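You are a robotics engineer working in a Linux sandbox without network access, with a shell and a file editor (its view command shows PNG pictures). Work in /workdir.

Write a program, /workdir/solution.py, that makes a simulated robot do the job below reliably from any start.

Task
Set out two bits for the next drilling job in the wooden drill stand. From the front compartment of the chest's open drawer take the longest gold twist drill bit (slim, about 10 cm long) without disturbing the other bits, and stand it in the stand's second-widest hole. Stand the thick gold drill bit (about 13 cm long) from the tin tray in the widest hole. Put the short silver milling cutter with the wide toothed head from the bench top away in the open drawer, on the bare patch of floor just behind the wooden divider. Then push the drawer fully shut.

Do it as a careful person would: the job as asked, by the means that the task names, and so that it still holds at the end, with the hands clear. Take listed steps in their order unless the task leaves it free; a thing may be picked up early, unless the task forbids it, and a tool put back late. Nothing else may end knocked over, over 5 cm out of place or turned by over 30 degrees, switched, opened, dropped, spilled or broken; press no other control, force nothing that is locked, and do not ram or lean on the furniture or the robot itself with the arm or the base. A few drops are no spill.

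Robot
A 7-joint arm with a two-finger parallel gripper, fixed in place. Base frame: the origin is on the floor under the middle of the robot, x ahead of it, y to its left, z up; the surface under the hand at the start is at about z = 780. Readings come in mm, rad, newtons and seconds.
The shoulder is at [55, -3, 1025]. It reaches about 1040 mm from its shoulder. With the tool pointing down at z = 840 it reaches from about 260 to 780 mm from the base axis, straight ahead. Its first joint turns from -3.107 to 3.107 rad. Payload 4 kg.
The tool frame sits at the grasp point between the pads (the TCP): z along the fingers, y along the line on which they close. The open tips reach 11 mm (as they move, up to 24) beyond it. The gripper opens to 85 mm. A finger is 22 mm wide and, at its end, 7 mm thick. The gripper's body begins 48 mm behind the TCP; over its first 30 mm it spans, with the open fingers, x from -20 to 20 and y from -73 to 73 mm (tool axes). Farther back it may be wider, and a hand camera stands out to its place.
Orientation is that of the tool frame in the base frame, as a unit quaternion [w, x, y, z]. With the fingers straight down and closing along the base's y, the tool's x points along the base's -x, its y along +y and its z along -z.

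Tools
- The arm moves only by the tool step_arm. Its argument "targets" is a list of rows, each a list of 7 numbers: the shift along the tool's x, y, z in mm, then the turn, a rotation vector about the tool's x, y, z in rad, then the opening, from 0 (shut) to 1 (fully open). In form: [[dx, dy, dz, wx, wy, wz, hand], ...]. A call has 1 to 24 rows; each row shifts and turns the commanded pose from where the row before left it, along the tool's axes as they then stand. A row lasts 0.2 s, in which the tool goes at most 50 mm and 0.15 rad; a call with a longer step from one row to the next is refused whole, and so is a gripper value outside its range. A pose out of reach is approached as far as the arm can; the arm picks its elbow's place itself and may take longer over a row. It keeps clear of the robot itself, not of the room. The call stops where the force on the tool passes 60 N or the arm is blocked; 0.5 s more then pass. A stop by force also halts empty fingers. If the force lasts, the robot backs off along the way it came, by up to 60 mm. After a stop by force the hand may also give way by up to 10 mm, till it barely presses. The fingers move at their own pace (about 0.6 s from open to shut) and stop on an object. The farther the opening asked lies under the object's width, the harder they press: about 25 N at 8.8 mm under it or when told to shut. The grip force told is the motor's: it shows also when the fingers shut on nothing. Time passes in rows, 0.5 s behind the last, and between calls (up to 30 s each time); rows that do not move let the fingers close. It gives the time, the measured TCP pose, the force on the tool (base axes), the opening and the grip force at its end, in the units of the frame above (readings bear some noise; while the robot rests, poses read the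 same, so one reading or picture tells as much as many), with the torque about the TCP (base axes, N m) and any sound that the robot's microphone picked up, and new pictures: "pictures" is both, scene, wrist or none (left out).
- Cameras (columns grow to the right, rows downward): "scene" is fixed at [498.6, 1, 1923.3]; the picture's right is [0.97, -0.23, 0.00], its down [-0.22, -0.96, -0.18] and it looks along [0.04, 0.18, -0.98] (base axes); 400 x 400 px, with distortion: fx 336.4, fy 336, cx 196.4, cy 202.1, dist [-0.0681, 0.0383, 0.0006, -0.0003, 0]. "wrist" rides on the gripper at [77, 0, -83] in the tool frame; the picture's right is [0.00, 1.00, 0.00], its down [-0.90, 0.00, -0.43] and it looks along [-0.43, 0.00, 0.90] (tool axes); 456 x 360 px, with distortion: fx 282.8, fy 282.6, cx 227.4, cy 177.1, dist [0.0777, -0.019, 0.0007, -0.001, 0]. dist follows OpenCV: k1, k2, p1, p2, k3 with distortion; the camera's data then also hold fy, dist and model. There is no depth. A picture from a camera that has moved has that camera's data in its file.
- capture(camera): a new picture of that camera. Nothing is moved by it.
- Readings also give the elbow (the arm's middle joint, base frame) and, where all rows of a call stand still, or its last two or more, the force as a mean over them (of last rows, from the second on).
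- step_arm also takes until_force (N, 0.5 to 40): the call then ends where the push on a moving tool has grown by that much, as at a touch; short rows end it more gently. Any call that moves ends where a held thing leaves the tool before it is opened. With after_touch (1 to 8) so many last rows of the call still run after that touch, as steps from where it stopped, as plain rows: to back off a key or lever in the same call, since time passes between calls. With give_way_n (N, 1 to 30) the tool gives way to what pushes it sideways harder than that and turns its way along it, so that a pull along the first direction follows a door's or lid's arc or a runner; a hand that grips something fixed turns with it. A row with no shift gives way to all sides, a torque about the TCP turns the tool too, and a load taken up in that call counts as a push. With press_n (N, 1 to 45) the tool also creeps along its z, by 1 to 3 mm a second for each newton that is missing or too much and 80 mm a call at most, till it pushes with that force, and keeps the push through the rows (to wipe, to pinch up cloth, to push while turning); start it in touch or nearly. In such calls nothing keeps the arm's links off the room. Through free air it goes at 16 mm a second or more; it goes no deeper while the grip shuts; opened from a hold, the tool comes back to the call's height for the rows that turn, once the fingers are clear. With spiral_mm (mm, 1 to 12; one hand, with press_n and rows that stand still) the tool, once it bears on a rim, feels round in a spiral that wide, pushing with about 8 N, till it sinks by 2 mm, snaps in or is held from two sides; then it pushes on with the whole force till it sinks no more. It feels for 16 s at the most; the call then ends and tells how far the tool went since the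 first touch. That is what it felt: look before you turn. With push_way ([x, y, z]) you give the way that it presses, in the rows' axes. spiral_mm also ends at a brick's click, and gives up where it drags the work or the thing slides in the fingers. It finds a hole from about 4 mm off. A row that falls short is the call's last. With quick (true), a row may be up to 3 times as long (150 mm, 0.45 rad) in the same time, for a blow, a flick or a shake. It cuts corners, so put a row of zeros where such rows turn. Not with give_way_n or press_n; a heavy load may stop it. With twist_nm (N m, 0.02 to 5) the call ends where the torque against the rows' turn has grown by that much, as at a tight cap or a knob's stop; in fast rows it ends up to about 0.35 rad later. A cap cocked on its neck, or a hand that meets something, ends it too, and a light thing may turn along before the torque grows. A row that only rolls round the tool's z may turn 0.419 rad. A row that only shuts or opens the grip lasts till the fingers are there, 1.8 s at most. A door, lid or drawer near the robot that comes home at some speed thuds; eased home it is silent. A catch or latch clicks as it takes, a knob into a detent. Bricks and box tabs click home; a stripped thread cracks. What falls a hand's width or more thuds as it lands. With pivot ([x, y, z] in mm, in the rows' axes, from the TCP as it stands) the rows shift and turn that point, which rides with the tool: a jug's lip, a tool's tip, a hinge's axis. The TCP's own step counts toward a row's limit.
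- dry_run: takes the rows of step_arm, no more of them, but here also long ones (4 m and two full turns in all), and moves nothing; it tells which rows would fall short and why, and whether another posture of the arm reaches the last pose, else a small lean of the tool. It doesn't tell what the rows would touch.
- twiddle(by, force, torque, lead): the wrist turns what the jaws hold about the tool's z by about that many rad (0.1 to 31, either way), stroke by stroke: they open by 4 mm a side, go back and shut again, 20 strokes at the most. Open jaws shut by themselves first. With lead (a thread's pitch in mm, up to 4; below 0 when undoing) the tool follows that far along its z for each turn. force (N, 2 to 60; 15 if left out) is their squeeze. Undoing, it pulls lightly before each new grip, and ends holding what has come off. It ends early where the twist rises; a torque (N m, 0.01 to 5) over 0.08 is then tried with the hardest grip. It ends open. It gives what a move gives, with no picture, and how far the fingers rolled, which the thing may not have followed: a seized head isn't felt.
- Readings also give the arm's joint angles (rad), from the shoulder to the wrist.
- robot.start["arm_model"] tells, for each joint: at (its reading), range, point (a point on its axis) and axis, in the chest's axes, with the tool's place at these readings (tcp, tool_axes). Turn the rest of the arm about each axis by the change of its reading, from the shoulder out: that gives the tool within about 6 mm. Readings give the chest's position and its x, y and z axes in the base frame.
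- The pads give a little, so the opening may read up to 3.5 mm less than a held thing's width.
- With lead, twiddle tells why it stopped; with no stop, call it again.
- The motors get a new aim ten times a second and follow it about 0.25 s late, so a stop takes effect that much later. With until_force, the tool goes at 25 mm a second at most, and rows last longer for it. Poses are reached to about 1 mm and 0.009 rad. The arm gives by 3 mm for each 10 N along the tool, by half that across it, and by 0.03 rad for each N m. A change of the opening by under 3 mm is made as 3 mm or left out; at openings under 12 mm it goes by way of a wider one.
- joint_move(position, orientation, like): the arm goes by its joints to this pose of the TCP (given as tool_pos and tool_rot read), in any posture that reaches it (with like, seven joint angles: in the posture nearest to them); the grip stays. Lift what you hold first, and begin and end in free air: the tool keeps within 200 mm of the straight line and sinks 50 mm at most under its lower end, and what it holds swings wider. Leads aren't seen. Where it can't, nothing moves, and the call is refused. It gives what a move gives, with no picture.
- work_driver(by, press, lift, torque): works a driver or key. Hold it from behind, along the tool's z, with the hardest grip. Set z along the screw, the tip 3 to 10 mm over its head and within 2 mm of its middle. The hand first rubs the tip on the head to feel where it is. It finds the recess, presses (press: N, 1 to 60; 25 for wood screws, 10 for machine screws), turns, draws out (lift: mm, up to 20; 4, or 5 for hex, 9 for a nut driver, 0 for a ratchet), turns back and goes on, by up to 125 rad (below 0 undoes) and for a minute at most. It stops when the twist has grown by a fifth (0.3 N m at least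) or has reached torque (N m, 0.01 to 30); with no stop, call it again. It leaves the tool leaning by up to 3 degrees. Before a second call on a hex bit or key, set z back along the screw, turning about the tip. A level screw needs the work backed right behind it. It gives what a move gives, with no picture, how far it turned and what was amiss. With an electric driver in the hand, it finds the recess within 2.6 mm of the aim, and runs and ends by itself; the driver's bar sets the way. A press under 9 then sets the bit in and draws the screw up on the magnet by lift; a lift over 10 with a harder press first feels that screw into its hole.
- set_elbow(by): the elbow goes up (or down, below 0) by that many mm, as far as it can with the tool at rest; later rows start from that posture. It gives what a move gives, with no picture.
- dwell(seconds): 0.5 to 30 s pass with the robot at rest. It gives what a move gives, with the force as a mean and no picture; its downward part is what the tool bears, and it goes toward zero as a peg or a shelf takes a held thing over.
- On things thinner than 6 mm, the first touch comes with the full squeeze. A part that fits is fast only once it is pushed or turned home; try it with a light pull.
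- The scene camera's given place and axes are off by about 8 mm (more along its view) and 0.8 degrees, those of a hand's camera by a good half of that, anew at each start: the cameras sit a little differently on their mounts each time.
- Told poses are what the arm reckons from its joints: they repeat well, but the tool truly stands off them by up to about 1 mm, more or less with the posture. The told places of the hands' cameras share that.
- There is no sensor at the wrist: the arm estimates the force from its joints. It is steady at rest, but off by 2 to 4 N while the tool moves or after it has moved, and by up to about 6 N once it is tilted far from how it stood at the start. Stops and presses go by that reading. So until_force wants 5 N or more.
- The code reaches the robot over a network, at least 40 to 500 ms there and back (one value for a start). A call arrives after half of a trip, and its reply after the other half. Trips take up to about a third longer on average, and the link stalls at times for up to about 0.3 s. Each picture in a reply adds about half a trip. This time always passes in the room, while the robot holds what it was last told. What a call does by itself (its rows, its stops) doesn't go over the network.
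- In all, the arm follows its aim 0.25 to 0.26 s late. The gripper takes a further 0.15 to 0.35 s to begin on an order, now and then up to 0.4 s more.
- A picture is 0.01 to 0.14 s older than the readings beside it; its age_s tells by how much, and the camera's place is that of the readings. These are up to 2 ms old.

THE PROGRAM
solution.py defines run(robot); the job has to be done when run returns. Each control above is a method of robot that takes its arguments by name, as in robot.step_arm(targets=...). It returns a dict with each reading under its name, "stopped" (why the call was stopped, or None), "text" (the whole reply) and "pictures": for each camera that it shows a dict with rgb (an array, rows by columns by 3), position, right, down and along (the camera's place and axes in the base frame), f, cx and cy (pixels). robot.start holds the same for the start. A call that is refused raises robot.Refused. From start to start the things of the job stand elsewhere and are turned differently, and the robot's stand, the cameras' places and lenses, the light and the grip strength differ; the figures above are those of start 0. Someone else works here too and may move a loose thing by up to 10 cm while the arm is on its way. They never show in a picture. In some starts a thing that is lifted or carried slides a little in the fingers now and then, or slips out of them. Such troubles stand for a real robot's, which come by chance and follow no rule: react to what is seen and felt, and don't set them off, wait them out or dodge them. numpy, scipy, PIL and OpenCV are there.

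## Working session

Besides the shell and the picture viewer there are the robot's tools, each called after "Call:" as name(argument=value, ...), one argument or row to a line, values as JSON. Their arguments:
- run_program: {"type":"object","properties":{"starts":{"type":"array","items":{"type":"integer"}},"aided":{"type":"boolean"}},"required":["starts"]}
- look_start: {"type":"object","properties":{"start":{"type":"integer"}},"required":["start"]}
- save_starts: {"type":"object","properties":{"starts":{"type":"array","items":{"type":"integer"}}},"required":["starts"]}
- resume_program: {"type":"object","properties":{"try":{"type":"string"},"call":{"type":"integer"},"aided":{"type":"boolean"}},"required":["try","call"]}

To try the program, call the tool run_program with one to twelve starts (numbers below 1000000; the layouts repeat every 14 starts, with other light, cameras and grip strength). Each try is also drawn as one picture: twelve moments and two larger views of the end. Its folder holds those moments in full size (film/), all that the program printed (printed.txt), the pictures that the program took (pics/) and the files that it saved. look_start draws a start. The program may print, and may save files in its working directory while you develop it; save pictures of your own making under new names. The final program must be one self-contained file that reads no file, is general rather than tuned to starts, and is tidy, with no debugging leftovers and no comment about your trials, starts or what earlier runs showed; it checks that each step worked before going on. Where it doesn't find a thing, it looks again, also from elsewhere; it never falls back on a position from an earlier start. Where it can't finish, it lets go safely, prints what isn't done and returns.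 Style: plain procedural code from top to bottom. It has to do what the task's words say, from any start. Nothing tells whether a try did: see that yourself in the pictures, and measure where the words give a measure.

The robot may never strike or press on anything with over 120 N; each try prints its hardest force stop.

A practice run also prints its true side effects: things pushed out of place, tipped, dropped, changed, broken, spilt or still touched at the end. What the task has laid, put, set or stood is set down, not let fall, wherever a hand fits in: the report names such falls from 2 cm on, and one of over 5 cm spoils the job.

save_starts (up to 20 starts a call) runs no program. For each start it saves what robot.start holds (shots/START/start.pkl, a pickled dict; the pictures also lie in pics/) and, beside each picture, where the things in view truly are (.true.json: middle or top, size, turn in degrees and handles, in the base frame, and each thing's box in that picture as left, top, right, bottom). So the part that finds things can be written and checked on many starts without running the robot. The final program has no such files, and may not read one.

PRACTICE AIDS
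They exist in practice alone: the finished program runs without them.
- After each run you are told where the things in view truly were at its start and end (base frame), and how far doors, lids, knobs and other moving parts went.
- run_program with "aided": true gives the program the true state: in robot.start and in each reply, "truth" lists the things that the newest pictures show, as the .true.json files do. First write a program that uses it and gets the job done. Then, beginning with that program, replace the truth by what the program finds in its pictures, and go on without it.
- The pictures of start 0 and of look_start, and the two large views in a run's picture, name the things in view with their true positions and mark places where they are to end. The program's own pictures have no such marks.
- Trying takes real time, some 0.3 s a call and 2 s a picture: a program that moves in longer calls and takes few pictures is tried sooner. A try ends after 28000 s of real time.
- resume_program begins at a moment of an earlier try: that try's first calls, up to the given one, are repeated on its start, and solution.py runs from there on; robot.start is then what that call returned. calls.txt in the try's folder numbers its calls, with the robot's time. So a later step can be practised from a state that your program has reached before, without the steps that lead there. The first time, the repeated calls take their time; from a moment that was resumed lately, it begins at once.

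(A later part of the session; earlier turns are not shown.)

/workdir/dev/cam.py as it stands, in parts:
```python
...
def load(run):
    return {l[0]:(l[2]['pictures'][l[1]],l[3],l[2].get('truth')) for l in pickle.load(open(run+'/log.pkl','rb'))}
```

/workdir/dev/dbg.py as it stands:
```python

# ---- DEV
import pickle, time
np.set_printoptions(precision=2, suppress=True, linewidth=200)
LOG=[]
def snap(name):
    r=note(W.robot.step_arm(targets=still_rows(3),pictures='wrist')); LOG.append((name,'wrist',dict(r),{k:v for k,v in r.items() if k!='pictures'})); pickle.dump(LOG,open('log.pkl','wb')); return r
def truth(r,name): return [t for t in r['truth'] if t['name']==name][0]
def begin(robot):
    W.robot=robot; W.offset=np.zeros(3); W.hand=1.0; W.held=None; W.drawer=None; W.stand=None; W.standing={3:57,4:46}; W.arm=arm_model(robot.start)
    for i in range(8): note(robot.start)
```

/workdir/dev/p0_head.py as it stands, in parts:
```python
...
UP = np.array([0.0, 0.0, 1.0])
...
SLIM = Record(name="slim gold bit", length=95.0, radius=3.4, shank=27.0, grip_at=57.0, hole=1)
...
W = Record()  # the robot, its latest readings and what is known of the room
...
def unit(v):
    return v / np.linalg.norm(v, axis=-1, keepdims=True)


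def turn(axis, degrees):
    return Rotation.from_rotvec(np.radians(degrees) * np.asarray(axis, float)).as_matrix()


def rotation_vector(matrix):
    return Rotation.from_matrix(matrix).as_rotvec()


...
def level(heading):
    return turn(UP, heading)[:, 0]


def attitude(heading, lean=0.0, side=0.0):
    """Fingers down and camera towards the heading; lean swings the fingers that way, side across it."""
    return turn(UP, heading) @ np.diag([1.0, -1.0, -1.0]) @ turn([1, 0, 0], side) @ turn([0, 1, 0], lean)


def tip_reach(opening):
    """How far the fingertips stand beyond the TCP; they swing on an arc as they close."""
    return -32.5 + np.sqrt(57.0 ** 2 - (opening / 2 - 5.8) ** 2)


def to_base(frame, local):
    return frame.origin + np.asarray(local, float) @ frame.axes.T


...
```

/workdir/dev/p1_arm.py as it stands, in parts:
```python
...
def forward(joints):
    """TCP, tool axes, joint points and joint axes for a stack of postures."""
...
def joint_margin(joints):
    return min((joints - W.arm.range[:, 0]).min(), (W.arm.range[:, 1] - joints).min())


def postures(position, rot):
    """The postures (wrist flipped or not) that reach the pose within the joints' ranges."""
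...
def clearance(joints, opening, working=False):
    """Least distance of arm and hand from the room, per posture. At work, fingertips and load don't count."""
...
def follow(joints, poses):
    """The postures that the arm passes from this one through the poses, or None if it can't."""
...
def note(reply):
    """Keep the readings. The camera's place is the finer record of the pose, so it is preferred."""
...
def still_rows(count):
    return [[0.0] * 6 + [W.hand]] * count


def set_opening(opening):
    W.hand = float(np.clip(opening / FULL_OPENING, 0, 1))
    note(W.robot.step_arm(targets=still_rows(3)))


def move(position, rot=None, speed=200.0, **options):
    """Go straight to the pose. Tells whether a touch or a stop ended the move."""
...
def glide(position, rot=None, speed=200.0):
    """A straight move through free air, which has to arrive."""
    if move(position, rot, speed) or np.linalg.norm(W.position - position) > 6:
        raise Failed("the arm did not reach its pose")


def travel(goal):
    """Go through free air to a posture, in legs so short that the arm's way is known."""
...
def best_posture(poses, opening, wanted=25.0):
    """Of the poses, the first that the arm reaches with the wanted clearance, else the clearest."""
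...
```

```bash
cd /workdir; cat dev/cam.py; cat dev/plane.py; cat dev/fing.py; cat dev/cal.py; cat dev/mont.py
```

```text
import numpy as np, cv2, pickle
from scipy.spatial.transform import Rotation as Rot
from scipy.optimize import least_squares
np.set_printoptions(precision=2, suppress=True, linewidth=200)
class Cam:
    def __init__(s,pic,cor=np.zeros(6)):
        R=Rot.from_matrix(np.array([pic['right'],pic['down'],pic['along']]).T).as_matrix()
        s.R0=R; s.c0=np.array(pic['position'],float); s.rgb=pic['rgb']
        s.K=np.array([[pic['f'],0,pic['cx']],[0,pic['fy'],pic['cy']],[0,0,1.]]); s.D=np.array(pic['dist'],float)
        s.set(cor)
    def set(s,cor):
        s.c=s.c0+s.R0@cor[:3]; s.R=s.R0@Rot.from_rotvec(np.radians(cor[3:6])).as_matrix(); return s
    def proj(s,P):
        P=np.asarray(P,float); X=(P-s.c)@s.R; x=X[...,0]/X[...,2]; y=X[...,1]/X[...,2]; r=x*x+y*y; k1,k2,p1,p2,k3=s.D
        g=1+k1*r+k2*r*r
        return np.stack([s.K[0,0]*(x*g+2*p1*x*y+p2*(r+2*x*x))+s.K[0,2],s.K[1,1]*(y*g+p1*(r+2*y*y)+2*p2*x*y)+s.K[1,2]],-1)
    def norm(s,uv):
        n=cv2.undistortPointsIter(np.asarray(uv,float).reshape(-1,1,2),s.K,s.D,None,None,(3,20,1e-9)).reshape(-1,2); return np.c_[n,np.ones(len(n))]
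    def ray(s,uv):
        d=s.norm(uv)@s.R.T; return d/np.linalg.norm(d,axis=1)[:,None]
    def onz(s,uv,z):
        d=s.ray(uv); return s.c+d*((z-s.c[2])/d[:,2])[:,None]
def tri(cams,uvs):
    A=np.zeros((3,3)); b=np.zeros(3)
    for c,uv in zip(cams,uvs):
        d=c.ray([uv])[0]; M=np.eye(3)-np.outer(d,d); A+=M; b+=M@c.c
    P=np.linalg.solve(A,b); return P,[float(np.linalg.norm(c.proj(P)-uv).round(1)) for c,uv in zip(cams,uvs)]
def load(run):
    return {l[0]:(l[2]['pictures'][l[1]],l[3],l[2].get('truth')) for l in pickle.load(open(run+'/log.pkl','rb'))}
import sys; sys.path.insert(0,'/workdir/dev')
from fing import *
def ortho(c,x0,x1,y0,y1,z,res=1.,mask=False):
    X,Y=np.meshgrid(np.arange(x0,x1,res),np.arange(y0,y1,res)); P=np.stack([X,Y,0*X+z],-1)
    uv=c.proj(P).astype(np.float32); Xc=(P-c.c)@c.R
    ok=(Xc[...,2]>0)&(np.hypot(Xc[...,0],Xc[...,1])<1.1*Xc[...,2])&(uv[...,0]>1)&(uv[...,0]<454)&(uv[...,1]>1)&(uv[...,1]<358)
    if mask: ok&=~((uv[...,1]>215)&(abs(uv[...,0]-227)>75))
    im=cv2.remap(c.rgb,uv[...,0],uv[...,1],cv2.INTER_CUBIC); im[~ok]=0
    return im,ok
def planecal(pics,ctr,half=170,z=780,freez=False,verbose=True):
    cams=[Cam(p) for p in pics]; x=np.zeros(7); x0,y0=ctr[0]-half,ctr[1]-half
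    for S in(16,4,3):
        G=[]
        for c in cams:
            im,ok=ortho(c.set(x),x0,x0+2*half,y0,y0+2*half,z+x[6],1.,True); g=np.log(im.astype(np.float32).mean(2)+10)
            G.append((cv2.GaussianBlur(g,(0,0),1.0)-cv2.GaussianBlur(g,(0,0),5),cv2.erode(ok.astype(np.uint8),np.ones((15,15)))))
        pairs=[]; h=16
        for i in range(len(cams)):
            for j in range(i):
                A=[];B=[]
                for v in range(h+S,2*half-h-S,h):
                    for u in range(h+S,2*half-h-S,h):
                        if not(G[i][1][v-h:v+h+1,u-h:u+h+1].all() and G[j][1][v-h-S:v+h+S+1,u-h-S:u+h+S+1].all()): continue
                        m=cv2.matchTemplate(G[j][0][v-h-S:v+h+S+1,u-h-S:u+h+S+1],G[i][0][v-h:v+h+1,u-h:u+h+1],cv2.TM_CCOEFF_NORMED)
                        _,mx,_,(a,b)=cv2.minMaxLoc(m)
                        if mx<.6 or min(a,b)<1 or max(a,b)>2*S-1: continue
                        w=m[b-1:b+2,a-1:a+2].astype(float); g=np.array([w[1,2]-w[1,0],w[2,1]-w[0,1]])/2; xy=(w[2,2]+w[0,0]-w[0,2]-w[2,0])/4
                        H=np.array([[w[1,2]+w[1,0]-2*w[1,1],xy],[xy,w[2,1]+w[0,1]-2*w[1,1]]])
                        if np.linalg.eigvalsh(H)[1]>-.02: continue
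                        d=np.array([a-S,b-S])-np.linalg.solve(H,g)
                        A.append([x0+u,y0+v,z+x[6]]); B.append([x0+u+d[0],y0+v+d[1],z+x[6]])
                if A: pairs.append((i,j,cams[i].norm(cams[i].proj(A)),cams[j].norm(cams[j].proj(B))))
        def hit(c,n,zz):
            d=n@c.R.T; return (c.c+d*((zz-c.c[2])/d[:,2])[:,None])[:,:2]
        def f(x):
            for c in cams: c.set(x)
            return np.r_[np.concatenate([(hit(cams[i],a,z+x[6])-hit(cams[j],b,z+x[6])).ravel() for i,j,a,b in pairs]),x[6]*(.001 if freez else 100)]
        for fs in((4,1,.3) if S>10 else (.3,)):
            r=least_squares(f,x,loss='cauchy',f_scale=fs); x=r.x
    if verbose: print('n',len(r.fun)//2,'cor',x,'med %.2f'%np.median(abs(r.fun)),'sd',.3*np.sqrt(np.diag(np.linalg.inv(r.jac.T@r.jac))))
    return x
if __name__=='__main__':
    L=load('runs/003_start0')
    for ids in (range(13),(0,1,2,3,4,5),(5,6,7,8,9),(0,4,7,10)):
        for fz in(0,1): planecal([L['cal%d'%i][0] for i in ids],(330,100),freez=fz)
import sys; sys.path.insert(0,'/workdir/dev')
from cam import *
from scipy.ndimage import map_coordinates, gaussian_filter
a=np.radians(25.45); M=np.array([[0,-np.cos(a),-np.sin(a)],[1,0,0],[0,-np.sin(a),np.cos(a)]])
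def toolcam(p,cor):
    q=dict(p); q.update(position=[77,0,-83],right=M[:,0],down=M[:,1],along=M[:,2]); return Cam(q,cor)
def model(h,tip=11.,w=11.,rad=4.):
    P=[];T=[];K=[]
    for s in(-1,1):
        for z in np.linspace(tip-33,tip-7,16): P.append([-w,s*h,z]); T.append([-1,0,0]); K.append((s,0,[0,0,1]))
        for x in np.linspace(-5,5,8): P.append([x,s*h,tip]); T.append([0,0,1]); K.append((s,1,[1,0,0]))
        for y in np.linspace(1.5,5,5): P.append([w-rad+rad*.82,s*(h+y),tip-rad+rad*.58]); T.append([.82,0,.58]); K.append((s,2,[0,1,0]))
    return np.array(P),np.array(T,float),np.array([k[2] for k in K],float),np.array([k[0]*(k[1]+1) for k in K])
def normals(c,P,O,T):
    uv=c.proj(P); t=c.proj(P+T*.1)-uv; n=np.c_[t[:,1],-t[:,0]]; n/=np.linalg.norm(n,axis=1)[:,None]
    n*=np.sign(((c.proj(P+O*.1)-uv)*n).sum(1))[:,None]; return uv,n
def fit(p,h=42.6,**kw):
    g=gaussian_filter(cv2.cvtColor(p['rgb'],cv2.COLOR_RGB2GRAY).astype(float),0.7)
    P,O,T,K=model(h,**kw); c=toolcam(p,np.zeros(6))
    samp=lambda uv: map_coordinates(g,[uv[...,1],uv[...,0]],order=1,mode='nearest')
    best=(-1,None); uv,n=normals(c,P,O,T)
    for dz in np.arange(-9,9.1,1.5):
      for dx in np.arange(-9,9.1,.75):
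        cs=np.array([[dx,dy,dz] for dy in np.arange(-9,9.1,.75)])
        uv=c.proj(P[None]-(cs@M.T)[:,None])
        sc=np.clip(np.log((samp(uv+2*n)+10)/(samp(uv-2*n)+10)),-.2,.5).mean(1)
        if sc.max()>best[0]: best=(sc.max(),cs[sc.argmax()])
    x=np.r_[best[1],0,0,0]
    for rng in(4,2.5,2.5):
        uv,n=normals(c.set(x),P,O,T); s=np.arange(-rng,rng+.01,.1)
        G=map_coordinates(g,(uv[:,None]+(s[:,None]+.5)*n[:,None])[...,::-1].transpose(2,0,1),order=3)-map_coordinates(g,(uv[:,None]+(s[:,None]-.5)*n[:,None])[...,::-1].transpose(2,0,1),order=3)
        e=uv+n*s[G.argmax(1)][:,None]; ok=G.max(1)>4
        f=lambda x: np.r_[((c.set(x).proj(P)-e)*n).sum(1)[ok]/.3,x[3:]/.4]
        r=least_squares(f,x,loss='soft_l1'); x=r.x
    d=((c.set(x).proj(P)-e)*n).sum(1)
    return x,best[0],d,K,ok,np.sqrt(np.diag(np.linalg.inv(r.jac.T@r.jac)))
if __name__=='__main__':
    L=load('runs/003_start0')
    for n in('sv0','sv2','cal0','cal1','cal5','f1.00','dr3'):
        x,sc,d,K,ok,sd=fit(L[n][0]); print(n,x,'%.2f'%sc,np.array([np.median(d[K==k]) for k in(-1,-2,-3,1,2,3)]),'%.2f'%np.std(d[ok]),ok.sum())
    print(sd)
    for s in range(14):
        x,sc,d,K,ok,sd=fit(pickle.load(open(f'shots/{s}/start.pkl','rb'))['pictures']['wrist']); print(s,x,'%.2f'%sc,np.array([np.median(d[K==k]) for k in(-1,-2,-3,1,2,3)]),'%.2f'%np.std(d[ok]),ok.sum())
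import sys; sys.path.insert(0,'/workdir/dev')
from plane import *
import os
def fingpos(p,x,h=42.6):
    g=gaussian_filter(cv2.cvtColor(p['rgb'],cv2.COLOR_RGB2GRAY).astype(float),0.7); x=x[:6].copy()
    P,O,T,K=model(h); P[abs(K)==3]-=O[abs(K)==3]*.4; c=toolcam(p,x)
    for rng in(4,2):
        uv,n=normals(c.set(x),P,O,T); s=np.arange(-rng,rng+.01,.05)
        G=map_coordinates(g,(uv[:,None]+(s[:,None]+.5)*n[:,None])[...,::-1].transpose(2,0,1),order=3)-map_coordinates(g,(uv[:,None]+(s[:,None]-.5)*n[:,None])[...,::-1].transpose(2,0,1),order=3)
        e=uv+n*s[G.argmax(1)][:,None]
        r=least_squares(lambda t:((c.set(np.r_[t,x[3:]]).proj(P)-e)*n).sum(1)/.3,x[:3],loss='soft_l1'); x[:3]=r.x
    print('fing',x,[round(float(np.median(r.fun[K==k])*.3),2) for k in(-1,1,-2,2,-3,3)])
    return x
if __name__=='__main__':
    C=pickle.load(open('dev/cor.pkl','rb'))
    for s in C:
        L=load(f'runs/004_start{s}'); p=dict(L['cal1'][0]); p['rgb']=np.median([L[n][0]['rgb'] for n in L if n[:3] in('cal','yaw')],0).astype(np.uint8)
        print(C[s]); C[s]=fingpos(p,C[s],L['cal1'][1]['opening']*0+42.6)
    pickle.dump(C,open('dev/cor2.pkl','wb'))
import sys,cv2,numpy as np
# usage: mont.py out scale cols files...
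out,sc,cols=sys.argv[1],float(sys.argv[2]),int(sys.argv[3])
ims=[]
for f in sys.argv[4:]:
    im=cv2.imread(f); im=cv2.resize(im,None,fx=sc,fy=sc,interpolation=cv2.INTER_CUBIC if sc>1 else cv2.INTER_AREA)
    cv2.putText(im,'/'.join(f.split('/')[-3::2])[-30:],(4,14),0,0.45,(0,255,0),1); ims.append(im)
h=max(i.shape[0] for i in ims); w=max(i.shape[1] for i in ims)
ims=[cv2.copyMakeBorder(i,0,h-i.shape[0],0,w-i.shape[1],cv2.BORDER_CONSTANT) for i in ims]
while len(ims)%cols: ims.append(ims[0]*0)
cv2.imwrite(out,np.vstack([np.hstack(ims[i:i+cols]) for i in range(0,len(ims),cols)]))
```

View /workdir/start0/pics/000_scene.png

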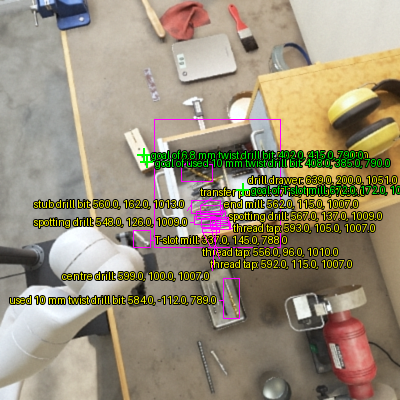

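```bash
cd /workdir; python3 - <<'E'
import sys; sys.path.insert(0,'dev')
from cam import *
import json
t=json.load(open('shots/0/pics/000_scene.true.json')) if __import__('os').path.exists('shots/0/pics/000_scene.true.json') else None
import os
print(os.listdir('shots/0'), os.listdir('shots/0/pics'))
L=load('runs/004_start0')
for k in L: print(k, L[k][1]['tool_pos'])
for t in L['sv1'][2]: print(t)
ims=[L[k][0]['rgb'] for k in ('sv0','sv1','sv2','dr0','dr2','dr3')]
cv2.imwrite('dev/tmp.png',np.vstack([np.hstack(ims[:3]),np.hstack(ims[3:])])[...,::-1])
E
```

```text
['start.pkl', 'pics'] ['000_wrist.true.json', '000_scene.png', '000_wrist.json', '000_scene.json', '000_scene.true.json', '000_wrist.png']
sv0 [379.2, -80.2, 1329.5]
sv1 [380.2, 150.8, 1329.9]
sv2 [380.0, 380.1, 1329.5]
dr0 [499.7, 279.1, 1261.1]
dr1 [500.0, 120.5, 1259.0]
dr2 [539.7, 159.6, 1179.3]
dr3 [540.7, 239.9, 1180.5]
sb0 [563.4, 281.5, 1112.8]
sb1 [532.3, 255.8, 1077.2]
sb2 [548.8, 257.0, 1052.8]
cal0 [310.5, 200.1, 1040.7]
cal1 [309.5, 200.1, 979.3]
cal2 [310.2, 279.9, 979.9]
cal3 [350.6, 280.6, 980.3]
cal4 [349.9, 119.7, 979.9]
cal5 [310.0, 120.1, 979.8]
cal6 [350.3, 200.2, 930.3]
yaw0 [332.3, 230.5, 961.5]
yaw1 [333.0, 169.8, 962.4]
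tr0 [539.6, -130.1, 979.9]
tr1 [581.2, -92.7, 896.8]
cu [329.6, 28.4, 945.8]
st [377.1, 385.4, 959.8]
{'name': '6.8 mm twist drill bit', 'centre': [556.0, 261.0, 1015.0], 'size': [95.0, 7.0, 7.0], 'yaw': -42.0, 'tilt': 40, 'foot_top_z': [1008.0, 1022.0]}
{'name': '8 mm hole of the drill stand', 'top': [402.0, 415.0, 790.0], 'size': [8.0, 8.0], 'yaw': -77.0}
{'name': 'used 10 mm twist drill bit', 'centre': [584.0, -112.0, 789.0], 'size': [133.0, 10.0, 10.0], 'yaw': -84.0, 'tilt': 0, 'foot_top_z': [784.0, 794.0]}
{'name': '10 mm hole of the drill stand', 'top': [408.0, 385.0, 790.0], 'size': [10.0, 10.0], 'yaw': -77.0}
{'name': 'T-slot mill', 'centre': [337.0, 145.0, 788.0], 'size': [68.0, 20.0, 20.0], 'yaw': -55.0, 'tilt': 4, 'foot_top_z': [776.0, 801.0]}
{'name': 'drill drawer back compartment', 'top': [672.0, 172.0, 1005.0], 'size': [84.0, 68.0], 'yaw': -90.0}
{'name': 'drill drawer', 'centre': [639.0, 200.0, 1051.0], 'handles': [[447.0, 200.0, 1086.0]], 'moves': 'slides', 'axis': [-1.0, 0.0, 0.0], 'now': 232.0, 'shut_open': [0.0, 285.0]}
{'name': 'spotting drill', 'centre': [548.0, 126.0, 1009.0], 'size': [60.0, 9.0, 9.0], 'yaw': 4.0, 'tilt': 0, 'foot_top_z': [1005.0, 1014.0]}
{'name': '3 mm twist drill bit', 'centre': [544.0, 195.0, 1009.0], 'size': [53.0, 3.0, 3.0], 'yaw': 11.0, 'tilt': 6, 'foot_top_z': [1005.0, 1013.0]}
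{'name': 'stub drill bit', 'centre': [560.0, 162.0, 1013.0], 'size': [85.0, 12.0, 12.0], 'yaw': 7.0, 'tilt': 3, 'foot_top_z': [1006.0, 1020.0]}
{'name': '3.5 mm twist drill bit', 'centre': [545.0, 191.0, 1007.0], 'size': [44.0, 4.0, 4.0], 'yaw': 27.0, 'tilt': 1, 'foot_top_z': [1005.0, 1009.0]}
{'name': 'steel dowel pin', 'centre': [543.0, 84.0, 1008.0], 'size': [42.0, 7.0, 7.0], 'yaw': -3.0, 'tilt': 0, 'foot_top_z': [1005.0, 1012.0]}
{'name': '4 mm twist drill bit', 'centre': [558.0, 186.0, 1010.0], 'size': [66.0, 4.0, 4.0], 'yaw': 22.0, 'tilt': 19, 'foot_top_z': [1006.0, 1013.0]}
{'name': 'centre finder', 'centre': [547.0, 91.0, 1007.0], 'size': [42.0, 4.0, 5.0], 'yaw': -7.0, 'tilt': 1, 'foot_top_z': [1005.0, 1010.0]}
{'name': 'thread tap', 'centre': [556.0, 96.0, 1010.0], 'size': [48.0, 4.0, 5.0], 'yaw': -4.0, 'tilt': 25, 'foot_top_z': [1004.0, 1015.0]}
{'name': 'spotting drill', 'centre': [567.0, 137.0, 1009.0], 'size': [80.0, 8.0, 8.0], 'yaw': -1.0, 'tilt': 0, 'foot_top_z': [1005.0, 1013.0]}
```

View /workdir/dev/tmp.png

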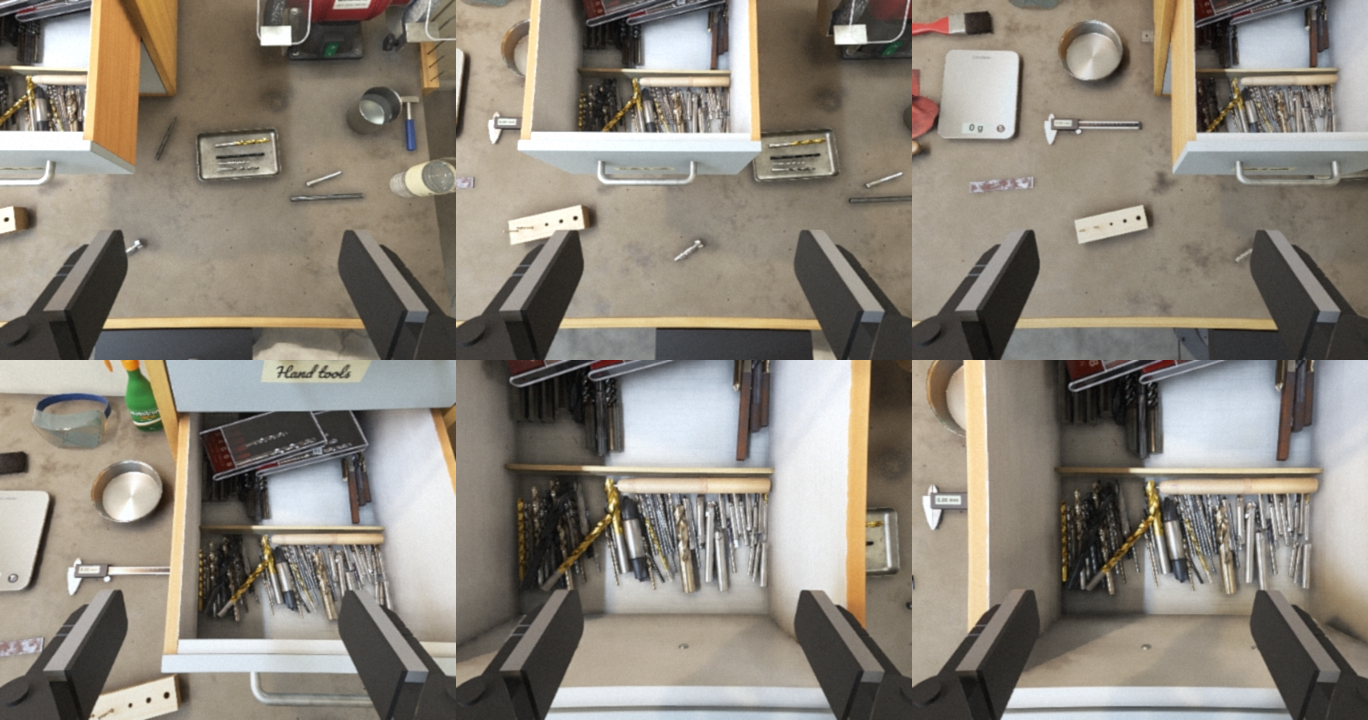

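```bash
cd /workdir; sed -n 1,80p dev/base0.py; sed -n 1,30p dev/e1.py; head -30 runs/004_start0/calls.txt | cut -c1-220; python3 - <<'E'
import pickle,numpy as np
np.set_printoptions(precision=2, suppress=True, linewidth=200)
for s in range(14):
    r=pickle.load(open(f'shots/{s}/start.pkl','rb')); print(s,np.array(r['tool_pos']),np.array(r['tool_rot']),np.array(r['joint angles']))
print(r['arm_model']['range'], r.keys())
E
```

```text
import numpy as np, cv2, pickle, time
from scipy.spatial.transform import Rotation as Rot
np.set_printoptions(precision=2, suppress=True, linewidth=200)
class S: pass
def q2m(q): return Rot.from_quat([q[1],q[2],q[3],q[0]]).as_matrix()
def m2q(R):
    q=Rot.from_matrix(R).as_quat(); return [float(q[3]),float(q[0]),float(q[1]),float(q[2])]
def rv(v): return Rot.from_rotvec(v).as_matrix()
def note(r):
    S.r=r; S.p=np.array(r['tool_pos'],float); S.R=q2m(r['tool_rot']); S.q=np.array(r['joint angles']); return r
def down(yaw=0,pitch=0):
    # yaw about base z, pitch about tool y (deg)
    return rv([0,0,np.radians(yaw)])@np.diag([-1.,1,-1])@rv([0,np.radians(pitch),0])
def rows_to(p0,R0,p,R,hand,step=40,turn=0.13):
    w=Rot.from_matrix(R0.T@R).as_rotvec(); d=np.array(p,float)-p0
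    n=int(max(1,np.ceil(np.linalg.norm(d)/step),np.ceil(np.linalg.norm(w)/turn)))
    return [[*map(float,(R0@rv(w*i/n)).T@d/n),*map(float,w/n),hand] for i in range(n)]
def move(p,R=None,hand=None,step=40,pic=None,**kw):
    if R is None: R=S.R
    if hand is not None: S.hand=hand
    rows=rows_to(S.p,S.R,p,R,S.hand,step)
    if pic: rows+=[[0,0,0,0,0,0,S.hand]]*3
    for i in range(0,len(rows),24):
        k=dict(kw)
        r=note(S.robot.step_arm(targets=rows[i:i+24],**k))
        if r['stopped']: print('STOP',r['stopped']); break
    if np.linalg.norm(S.p-p)>3: print('move t=%.1f'%r['time'],'err',S.p-p,np.degrees(Rot.from_matrix(R.T@S.R).as_rotvec()),'q',S.q,'F',r['ft_force'],'open',r['opening'])
    if pic: snap(pic)
    return r
def snap(name,cam='wrist'):
    r=S.robot.capture(camera=cam)
    S.log.append((name,cam,dict(r),dict(S.r)))
    pickle.dump(S.log,open('log.pkl','wb'))
    return r
def begin(robot):
    S.robot=robot; S.log=[]; S.hand=1.0; note(robot.start); S.arm=Arm(robot.start)
def ori(yaw=0,lean=0,side=0):
    # yaw: heading of tool x (camera side); lean>0: fingers swing toward that heading; side: about tool x
    return rv([0,0,np.radians(yaw)])@np.diag([1.,-1,-1])@rv([0,np.radians(lean),0])@rv([np.radians(side),0,0])
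def seed(p,R):
    az=np.arctan2(p[1],p[0]-60); 
    psi=np.arctan2(R[1,1],R[0,1])+np.pi/2
    return np.array([az,0.4,0,1.3,0,1.2,(psi-az+np.pi)%(2*np.pi)-np.pi])
def jmove(p,R,pic=None,like=None):
    p=np.array(p,float)
    q,e,P=S.arm.ik(p,R,seed(p,R) if like is None else like)
    try:
        r=note(S.robot.joint_move(position=[float(v) for v in p],orientation=m2q(R),like=[float(v) for v in q]))
    except S.robot.Refused as x:
        print('REFUSED',x,q,e); return
    print('jmove t=%.1f'%r['time'],'err',S.p-p,np.degrees(Rot.from_matrix(R.T@S.R).as_rotvec()),'q',S.q,'plan',q,'%.1f'%e,r['stopped'])
    if pic: snap(pic)
def camto(c,R):
    return np.array(c,float)-R@np.array([77,0,-83.])
def grip(h):
    S.hand=h; r=note(S.robot.step_arm(targets=[[0,0,0,0,0,0,h]])); print('grip',h*85,r['opening'],r['gripper_force'],r['time']); return r
def run(robot):
    begin(robot)
    c=robot.start['pictures']['scene']; a=np.array(c['along']); o=np.array(c['position'])+a*380
    z=np.array([1.,0,0]); z-=a*(a@z); z/=np.linalg.norm(z); y=a; x=np.cross(y,z)
    R0=np.c_[x,y,z]
    if R0[2,0]<0: R0=R0@rv([0,0,np.pi])
    jmove([380,-100,1330],ori(0,35)); grip(0.2)
    for k,ang in enumerate((0,-90,0,90,45)):
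        R=R0@rv([0,0,np.radians(ang)]); move(o+z*100,R); grip(0.2)
        if k!=2: snap('h%d'%k,'scene')
1 9.9 s joint_move
2 12.2 s step_arm
3 12.3 s capture
4 14.7 s step_arm
5 14.7 s capture
6 17.1 s step_arm
7 17.1 s capture
8 19.3 s step_arm
9 19.3 s capture
10 21.3 s step_arm
11 21.4 s capture
12 23.1 s step_arm
13 23.2 s capture
14 25.0 s step_arm
15 25.0 s capture
16 26.8 s step_arm
17 28.5 s step_arm
18 28.6 s capture
19 30.1 s step_arm
20 30.2 s capture
21 31.6 s step_arm
22 31.6 s capture
23 33.0 s step_arm
24 35.1 s step_arm
25 37.3 s step_arm
26 37.3 s capture
27 38.9 s step_arm
28 39.0 s capture
29 40.5 s step_arm
30 40.6 s capture
0 [ 375.2   31.4 1195.8] [-0.  0.  1.  0.] [-1.03  0.42 -1.76  1.33  0.43  1.86  2.52]
1 [ 360.2  107.6 1196. ] [0. 0. 1. 0.] [ 0.3   0.03 -0.04  1.35  0.    1.76  2.8 ]
2 [ 369.4  -71.8 1220.1] [0. 0. 1. 0.] [ 0.05  0.03  0.29  1.27 -0.01  1.84 -2.9 ]
3 [ 317.6  329.3 1196.1] [ 0. -0.  1.  0.] [ 0.91  0.27  0.01  1.06 -0.    1.81  2.24]
4 [ 354.5  125.2 1237.1] [0. 0. 1. 0.] [ 0.52  0.05  0.13  1.19 -0.01  1.9   2.75]
5 [ 372.6  -55.2 1196.4] [ 0. -0.  1.  0.] [-2.21 -0.45 -1.26  1.33 -0.45  1.92 -2.33]
6 [ 284.9  245.4 1227.6] [0. 0. 1. 0.] [ 0.91  0.07  0.1   1.2  -0.01  1.87  2.33]
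7 [ 375.9   27.1 1236.7] [0. 0. 1. 0.] [ 2.   -0.34  1.35  1.23  0.36  1.96  2.63]
8 [ 398.5  224.1 1196.3] [ 0. -0.  1.  0.] [ 0.51  0.24 -0.11  1.1   0.02  1.8   2.54]
9 [ 161.7  339.5 1218.7] [0. 0. 1. 0.] [ 1.38  0.12  0.13  1.17 -0.02  1.85  1.88]
10 [ 367.4   82.6 1196.1] [0. 0. 1. 0.] [ 2.17 -0.44  1.24  1.38  0.44  1.88  2.33]
11 [ 331.3 -177.7 1196. ] [0. 0. 1. 0.] [-0.08  0.03  0.53  1.35 -0.02  1.76 -2.53]
12 [ 334.1 -173.  1222.3] [0. 0. 1. 0.] [-0.05  0.04  0.56  1.25 -0.02  1.85 -2.54]
13 [ 230.3  297.3 1196.3] [0. 0. 1. 0.] [ 1.1   0.08  0.06  1.29 -0.01  1.77  2.1 ]
[[-3.05433, 3.05433], [-2.19911, 2.19911], [-3.05433, 3.05433], [0.03491, 2.53073], [-3.05433, 3.05433], [-2.04204, 2.04204], [-3.05433, 3.05433]] dict_keys(['stopped', 'text', 'time', 'tool_pos', 'tool_rot', 'ft_force', 'wrist_torque', 'opening', 'gripper_force', 'joint angles', 'elbow', 'chest position', 'chest axes', 'pictures', 'arm_model'])
```

```bash
cd /workdir; cat > dev/build.sh <<'E'
#!/bin/bash
# usage: build.sh parts...   -> solution.py
cd /workdir/dev; cat "$@" > ../solution.py; python3 -m py_compile ../solution.py && wc -l ../solution.py
E
chmod +x dev/build.sh
cat > dev/t0.py <<'E'
class R: Refused=Exception
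import json
for s in range(14):
    r=R(); r.start=pickle.load(open(f'shots/{s}/start.pkl','rb')); begin(r)
    tr=json.load(open(f'shots/{s}/pics/000_scene.true.json'))
    tr=tr if isinstance(tr,list) else tr.get('things',tr)
    d=[t for t in tr if t['name']=='drill drawer'][0]
    W.drawer=Record(origin=np.array(d['centre'])+[-164,0,88.],axes=np.eye(3),out=232.)
    out=[]
    for y in(-80,150,380):
        g=postures(np.array([380,y,1330.]),attitude(0,35))[0]
        path=np.linspace(W.joints,g,40); tcp=forward(path)[0]
        out.append('%4.0f z%.0f x%.0f'%(clearance(path,85).min(),tcp[:,2].min()-tcp[0,2],tcp[:,0].max()))
    print(s,out,g)
E
cat dev/p0_head.py dev/p1_arm.py dev/dbg.py dev/t0.py > /tmp/t.py; python3 /tmp/t.py
```

```text
0 ['  51 z-16 x404', '  47 z-12 x401', '  42 z-4 x453'] [ 1.21  0.33  0.    0.71  0.59  1.82 -0.98]
1 ['  97 z0 x391', '  99 z0 x380', '  86 z0 x414'] [ 1.21  0.33  0.    0.71  0.59  1.82 -0.98]
2 [' 150 z0 x380', ' 133 z0 x397', ' 116 z0 x455'] [ 1.21  0.33  0.    0.71  0.59  1.82 -0.98]
3 ['  99 z0 x422', ' 124 z0 x380', ' 119 z0 x380'] [ 1.21  0.33  0.    0.71  0.59  1.82 -0.98]
4 [' 126 z0 x388', ' 128 z0 x380', ' 118 z0 x402'] [ 1.21  0.33  0.    0.71  0.59  1.82 -0.98]
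5 [' 160 z0 x380', ' 160 z0 x380', ' 160 z0 x441'] [ 1.21  0.33  0.    0.71  0.59  1.82 -0.98]
6 [' 133 z0 x393', ' 153 z0 x380', ' 150 z0 x380'] [ 1.21  0.33  0.    0.71  0.59  1.82 -0.98]
7 [' 125 z0 x380', ' 125 z0 x380', ' 125 z0 x380'] [ 1.21  0.33  0.    0.71  0.59  1.82 -0.98]
8 [' 104 z0 x429', ' 118 z0 x399', ' 106 z0 x410'] [ 1.21  0.33  0.    0.71  0.59  1.82 -0.98]
9 [' 141 z0 x397', ' 180 z0 x380', ' 192 z0 x380'] [ 1.21  0.33  0.    0.71  0.59  1.82 -0.98]
10 [' 108 z0 x380', ' 108 z0 x380', ' 108 z0 x380'] [ 1.21  0.33  0.    0.71  0.59  1.82 -0.98]
11 [' 218 z0 x380', ' 138 z0 x407', ' 111 z0 x477'] [ 1.21  0.33  0.    0.71  0.59  1.82 -0.98]
12 [' 224 z0 x380', ' 148 z0 x406', ' 125 z0 x473'] [ 1.21  0.33  0.    0.71  0.59  1.82 -0.98]
13 [' 153 z0 x396', ' 194 z0 x380', ' 198 z0 x380'] [ 1.21  0.33  0.    0.71  0.59  1.82 -0.98]
```

```bash
cd /workdir; cat > dev/a1.py <<'E'

def learn(r):
    for t in r.get('truth') or []: T[t['name']]=t
T={}
def st(tag): print(tag,'p',W.position,'F',W.force,'open',W.opening,'q',W.joints)
def run(robot):
    begin(robot); learn(robot.start)
    travel(postures(np.array([380,150,1330.]),attitude(0,35))[0]); learn(snap('sv1')); st('survey')
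    W.drawer=Record(origin=np.array(T['drill drawer']['centre'])+[-164,0,88.],axes=np.eye(3),out=232.)
    a,b=np.array(T['10 mm hole of the drill stand']['top']),np.array(T['8 mm hole of the drill stand']['top'])
    R=turn(UP,T['10 mm hole of the drill stand']['yaw']); W.stand=Record(origin=(a+b)/2-45*R[:,0]+30*UP,axes=R)
    # small steps
    p0=W.position.copy(); R0=W.rot.copy()
    for d in ([0,0,0],[0,0,0],[.3,0,0],[.3,0,0],[.3,0,0],[0,1,0],[0,1,0],[0,0,-2],[20,0,0],[0,0,0],[-20,0,0],[0,0,0]):
        p=W.position.copy(); r=note(robot.step_arm(targets=[[*d,0,0,0,1.0]]+still_rows(3),pictures='wrist'))
        print(d,'->',(W.position-p)@R0,'tot',(W.position-p0)@R0,np.degrees(rotation_vector(R0.T@W.rot)))
    t=T['6.8 mm twist drill bit']; d=unit(level(t['yaw'])+UP*7/95); c=np.array(t['centre']); g=c+d*(57-47.5)
    R=attitude(t['yaw'],-10); z=R[:,2]; p=g+z*(4.0-tip_reach(18))
    set_opening(18)
    above=W.drawer.origin+[75,0,45.]; above[1]=(above[1]+p[1])/2
    q=best_posture([(above,attitude(t['yaw'],10))],18); travel(q); st('above'); snap('above')
    path=[(np.r_[above[:2],p[2]+60],attitude(t['yaw'],5)),(p+[0,0,25],R),(p,R)]
    Q=follow(W.joints,path); print(clearance(Q,18,True),[joint_margin(q) for q in Q])
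    for P in path[:2]: glide(*P,speed=100); st('path')
    snap('pre'); glide(p+[0,0,12],R); snap('pre2'); st('pre2')
    print(move(p,R,speed=20,until_force=6)); r=snap('down'); st('down'); print(p)
    set_opening(0); st('shut'); r=snap('shut'); print(r['gripper_force'],r['text'][:600])
    glide(p+[0,0,25],R,speed=40); r=snap('lift'); st('lift'); learn(r); print(T['6.8 mm twist drill bit'])
    glide(*path[0],speed=100); glide(above+[0,0,20],attitude(t['yaw'],10),speed=100); r=snap('out'); st('out'); learn(r); print(T['6.8 mm twist drill bit'])
E
dev/build.sh p0_head.py p1_arm.py dbg.py a1.py
```

```text
371 ../solution.py
```

Call:
run_program(
  starts=[0],
  aided=true,
)

```text
start 0: the program ran to its end; ended at 52 s after 32 calls; force stops 0; side effects: gold drill is still touched; picture: runs/006_start0/film.png
truly, at the start (base frame, mm): 6.8 mm twist drill bit middle [556.0, 261.0, 1015.0], turned -42.0 degrees; 8 mm hole of the drill stand top [402.0, 415.0, 790.0], turned -77.0 degrees; used 10 mm twist drill bit middle [584.0, -112.0, 789.0], turned -84.0 degrees; 10 mm hole of the drill stand top [408.0, 385.0, 790.0], turned -77.0 degrees; T-slot mill middle [337.0, 145.0, 788.0], turned -55.0 degrees; drill drawer back compartment top [672.0, 172.0, 1005.0], turned -90.0 degrees; drill drawer middle [639.0, 200.0, 1051.0], slid to 232.0 (shut 0.0, open 285.0); thread tap middle [556.0, 96.0, 1010.0], turned -4.0 degrees; spotting drill middle [548.0, 126.0, 1009.0], turned 4.0 degrees; end mill middle [562.0, 115.0, 1007.0], turned 8.0 degrees; spotting drill middle [567.0, 137.0, 1009.0], turned -1.0 degrees; stub drill bit middle [560.0, 162.0, 1013.0], turned 7.0 degrees; thread tap middle [593.0, 105.0, 1007.0], turned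 9.0 degrees; transfer punch middle [571.0, 151.0, 1006.0], turned -171.0 degrees; thread tap middle [592.0, 115.0, 1007.0], turned 9.0 degrees; centre drill middle [599.0, 100.0, 1007.0], turned 5.0 degrees
truly, at the end (base frame, mm): 6.8 mm twist drill bit middle [546.0, 229.0, 1180.0], turned -42.0 degrees; 8 mm hole of the drill stand top [402.0, 415.0, 790.0], turned -77.0 degrees; used 10 mm twist drill bit middle [584.0, -112.0, 789.0], turned -84.0 degrees; 10 mm hole of the drill stand top [408.0, 385.0, 790.0], turned -77.0 degrees; T-slot mill middle [337.0, 145.0, 788.0], turned -55.0 degrees; drill drawer back compartment top [672.0, 172.0, 1005.0], turned -90.0 degrees; drill drawer middle [639.0, 200.0, 1051.0], slid to 232.0 (shut 0.0, open 285.0); corner rounding mill middle [568.0, 209.0, 1012.0], turned 11.0 degrees; end mill middle [580.0, 225.0, 1010.0], turned 10.0 degrees; 3 mm twist drill bit middle [544.0, 195.0, 1009.0], turned 11.0 degrees; 3 mm twist drill bit middle [555.0, 233.0, 1006.0], turned 11.0 degrees; 3 mm twist drill bit middle [567.0, 232.0, 1006.0], turned 11.0 degrees; 3.5 mm twist drill bit middle [568.0, 240.0, 1007.0], turned 7.0 degrees; 4 mm twist drill bit middle [558.0, 186.0, 1010.0], turned 22.0 degrees; 9 mm twist drill bit middle [573.0, 289.0, 1015.0], turned -22.0 degrees; 3.5 mm twist drill bit middle [545.0, 191.0, 1007.0], turned 27.0 degrees
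truly, parts that move: drill drawer slides from 0 (shut) to 285 (open) mm: 232 at the start, 232 to 232 on the way, 232 at the end
1 0.   0.  ]
[0.3, 0, 0] -> [ 1.21  0.12 -0.37] tot [ 1.21  0.11 -0.37] [ 0.02 -0.01 -0.03]
[0.3, 0, 0] -> [ 0.07 -0.01 -0.07] tot [ 1.28  0.1  -0.45] [ 0.03 -0.   -0.02]
[0, 1, 0] -> [ 0.1   1.28 -0.29] tot [ 1.38  1.38 -0.74] [0.   0.01 0.02]
[0, 1, 0] -> [-0.4   0.7  -0.16] tot [ 0.98  2.08 -0.89] [ 0.03 -0.   -0.01]
[0, 0, -2] -> [ 0.39 -0.19 -1.43] tot [ 1.37  1.89 -2.33] [ 0.02 -0.   -0.01]
[20, 0, 0] -> [19.94  0.87 -0.46] tot [21.31  2.76 -2.79] [-0.01 -0.01 -0.02]
[0, 0, 0] -> [-0.07  0.08 -0.05] tot [21.23  2.84 -2.84] [-0.   -0.01 -0.02]
[-20, 0, 0] -> [-20.13  -0.64   0.2 ] tot [ 1.1   2.19 -2.64] [ 0.03 -0.   -0.02]
[0, 0, 0] -> [ 0.01 -0.08  0.12] tot [ 1.11  2.12 -2.51] [ 0.01 -0.01 -0.02]
above p [ 550.25  225.83 1183.84] F [ 0.2 -1.5  1.7] open 18.0 q [ 0.53  0.56  0.02  0.65  0.16  1.87 -1.2 ]
[ 6.48 18.41 19.41] [np.float64(0.4441439376928682), np.float64(0.32807153345188134), np.float64(0.4082228278346096)]
path p [ 550.07  225.68 1095.01] F [ 1.2 -0.9  1.2] open 18.0 q [ 0.47  0.53 -0.01  0.99  0.09  1.59 -1.21]
path p [ 565.97  252.28 1061.31] F [-0.3 -1.9  0.2] open 18.0 q [ 0.35  0.71 -0.07  0.79 -0.12  1.72 -1.15]
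pre2 p [ 564.95  252.61 1047.74] F [ 2.  -1.3  0.6] open 18.0 q [ 0.35  0.7  -0.07  0.84 -0.11  1.67 -1.15]
False
down p [ 565.83  252.38 1035.64] F [1.6 0.1 0.4] open 18.0 q [ 0.35  0.71 -0.07  0.88 -0.11  1.63 -1.14]
[ 565.67  252.29 1035.8 ]
shut p [ 565.94  252.81 1035.55] F [ 1.2 -0.4  0.9] open 6.8 q [ 0.35  0.7  -0.07  0.89 -0.12  1.62 -1.14]
23.9 time: 45.1
tool_pos: [565.1, 252.6, 1035.5]
tool_rot: [-0.033, 0.93, -0.357, -0.081]
ft_force: [1.4, -0.1, 0.9]
mean force: [1.33, -0.15, 0.94]
wrist_torque: [-0.02, 0.17, -0.07]
opening: 6.8
gripper_force: 23.9
joint angles: [0.347, 0.702, -0.068, 0.89, -0.115, 1.621, -1.136]
elbow: [317.0, 87.0, 1346.0]
joints allow a turn about the tool's z of: [2.094, -4.712]
chest position: [-0.1, -0.1, 1024.8]
chest axes: [[1.0, 0.0, 0.0], [0.0, 1.0, 0.0], [0.0, 0.0, 1.0]]
lift p [ 565.64  252.12 1060.55] F [-0.5 -0.8 -1. ] open 6.8 q [ 0.35  0.7  -0.07  0.81 -0.12  1.7  -1.15]
{'name': '6.8 mm twist drill bit', 'centre': [556.0, 260.0, 1040.0], 'size': [95.0, 7.0, 7.0], 'yaw': -42.0, 'tilt': 40, 'foot_top_z': [1033.0, 1047.0]}
out p [ 550.06  226.57 1203.65] F [ 1.4 -1.8 -0.8] open 6.8 q [ 0.53  0.6   0.04  0.53  0.15  1.96 -1.17]
{'name': '6.8 mm twist drill bit', 'centre': [546.0, 229.0, 1180.0], 'size': [95.0, 7.0, 7.0], 'yaw': -42.0, 'tilt': 44, 'foot_top_z': [1158.0, 1202.0]}
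```

```bash
cd /workdir; head -8 runs/006_start0/printed.txt; cat > dev/show.py <<'E'
import sys; sys.path.insert(0,'/workdir/dev')
from cam import *
# show.py run scale cols names...
L=load(sys.argv[1]); sc=float(sys.argv[2]); cols=int(sys.argv[3]); names=sys.argv[4:] or list(L)
ims=[]
for n in names:
    im=cv2.resize(L[n][0]['rgb'][...,::-1],None,fx=sc,fy=sc,interpolation=cv2.INTER_CUBIC if sc>1 else cv2.INTER_AREA).copy(); cv2.putText(im,n,(4,14),0,.5,(0,255,0),1); ims.append(im)
while len(ims)%cols: ims.append(ims[0]*0)
cv2.imwrite('/workdir/dev/tmp.png',np.vstack([np.hstack(ims[i:i+cols]) for i in range(0,len(ims),cols)]))
E
python3 dev/show.py runs/006_start0 1 3 above pre down shut lift out
```

```text
survey p [ 379.54  150.17 1329.46] F [ 0.8 -0.7  2. ] open 85.2 q [ 0.73 -0.17 -0.05  1.27  0.41  1.59 -0.68]
[0, 0, 0] -> [ 0.   -0.01  0.  ] tot [ 0.   -0.01  0.  ] [0. 0. 0.]
[0, 0, 0] -> [-0.  0.  0.] tot [ 0.   -0.01  0.  ] [0.01 0.   0.  ]
[0.3, 0, 0] -> [0. 0. 0.] tot [ 0.   -0.01  0.  ] [0.01 0.   0.  ]
[0.3, 0, 0] -> [ 1.21  0.12 -0.37] tot [ 1.21  0.11 -0.37] [ 0.02 -0.01 -0.03]
[0.3, 0, 0] -> [ 0.07 -0.01 -0.07] tot [ 1.28  0.1  -0.45] [ 0.03 -0.   -0.02]
[0, 1, 0] -> [ 0.1   1.28 -0.29] tot [ 1.38  1.38 -0.74] [0.   0.01 0.02]
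[0, 1, 0] -> [-0.4   0.7  -0.16] tot [ 0.98  2.08 -0.89] [ 0.03 -0.   -0.01]
```

View /workdir/dev/tmp.png

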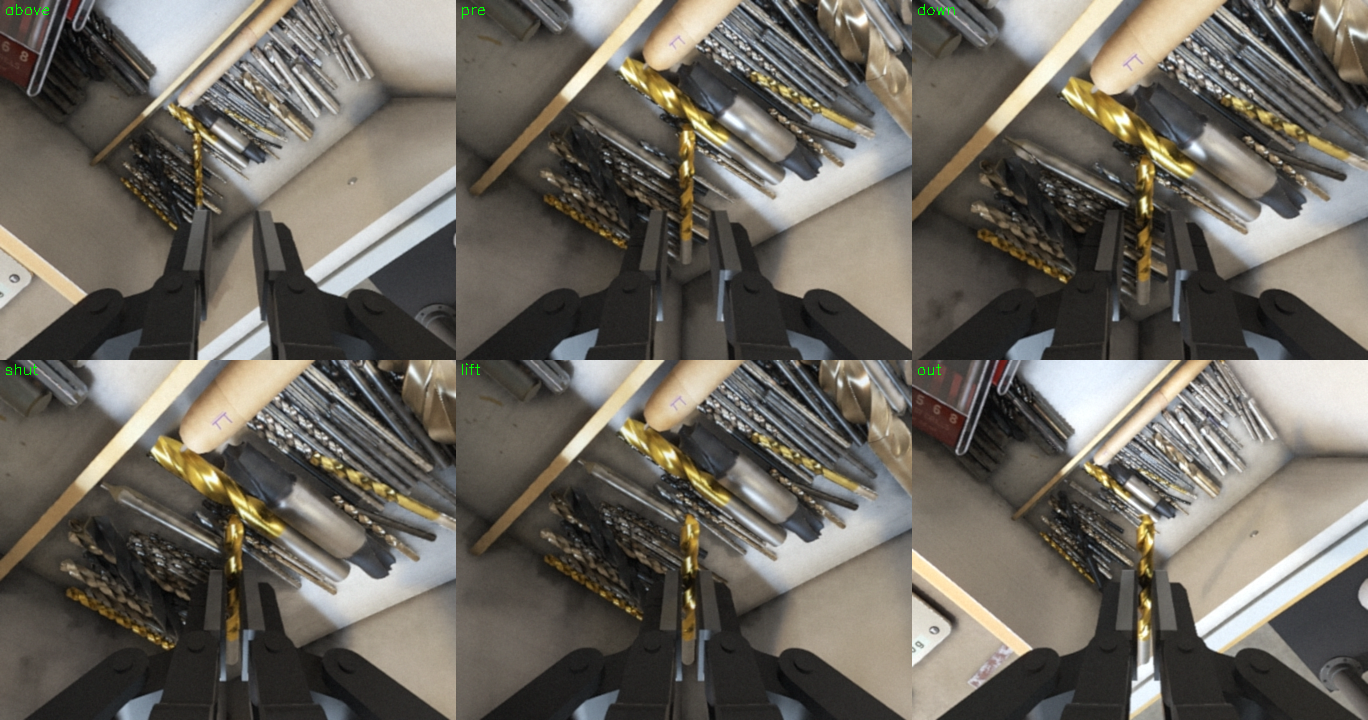

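```bash
cd /workdir
cat > dev/a2.py <<'E'

def learn(r):
    for t in r.get('truth') or []: T[t['name']]=t
T={}
def st(tag): print(tag,'p',W.position,'F',W.force,'open',W.opening,'q',W.joints)
def tx(r): print('   ',r['stopped'],'|',[l for l in r['text'].split('\n') if not l.startswith(('tool_','joint','elbow','chest','ft_','opening','gripper_f'))])
def run(robot):
    begin(robot); W.hand=0.0; snap('a')
    W.drawer=Record(origin=np.array([475,200,1139.]),axes=np.eye(3),out=232.)
    R=turn(UP,-77); W.stand=Record(origin=np.array([405,400,820.])-45*R[:,0],axes=R)
    al=np.array([np.cos(np.radians(14.2)),0,-np.sin(np.radians(14.2))])
    W.held=Record(kind=SLIM,along=al,butt=np.array([0,0,tip_reach(18)-4])-57*al)
    hole=to_base(W.stand,[30,0,0]); best=[]
    for h in range(-90,130,10):
        R=attitude(h,75.8); p=hole-R@W.held.butt
        for q in postures(p+UP*40,R):
            Q=follow(q,[(p+UP*z,R) for z in(20,0,-30)])
            if Q is not None: best.append((min(clearance(Q,7,True).min(),20)+40*min(min(map(joint_margin,Q)),.3)-abs(h-13)*.02,h,q)); print(h,clearance(Q,7,True).min().round(),q)
    _,h,q=max(best,key=lambda b:b[0]); R=attitude(h,75.8); p=hole-R@W.held.butt
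    travel(q); st('above'); r=snap('above'); learn(r); print(T.get('6.8 mm twist drill bit'))
    y=R[:,1]; f=level(h)
    for n,o in(('l',y*40+UP*40),('r',-y*40+UP*40),('b',-f*60+UP*20),('t0',f*12+UP*8)):
        glide(p+o,R); snap(n)
    print(move(p+f*12-UP*6,R,speed=10,until_force=5)); st('touch'); r=snap('touch'); tx(r); st('touch'); print(p+f*12); learn(r); print(T.get('6.8 mm twist drill bit'))
    glide(W.position+UP*4,R); glide(p+UP*3,R); snap('over'); st('over'); print(p)
E
dev/build.sh p0_head.py p1_arm.py dbg.py a2.py
```

```text
367 ../solution.py
```

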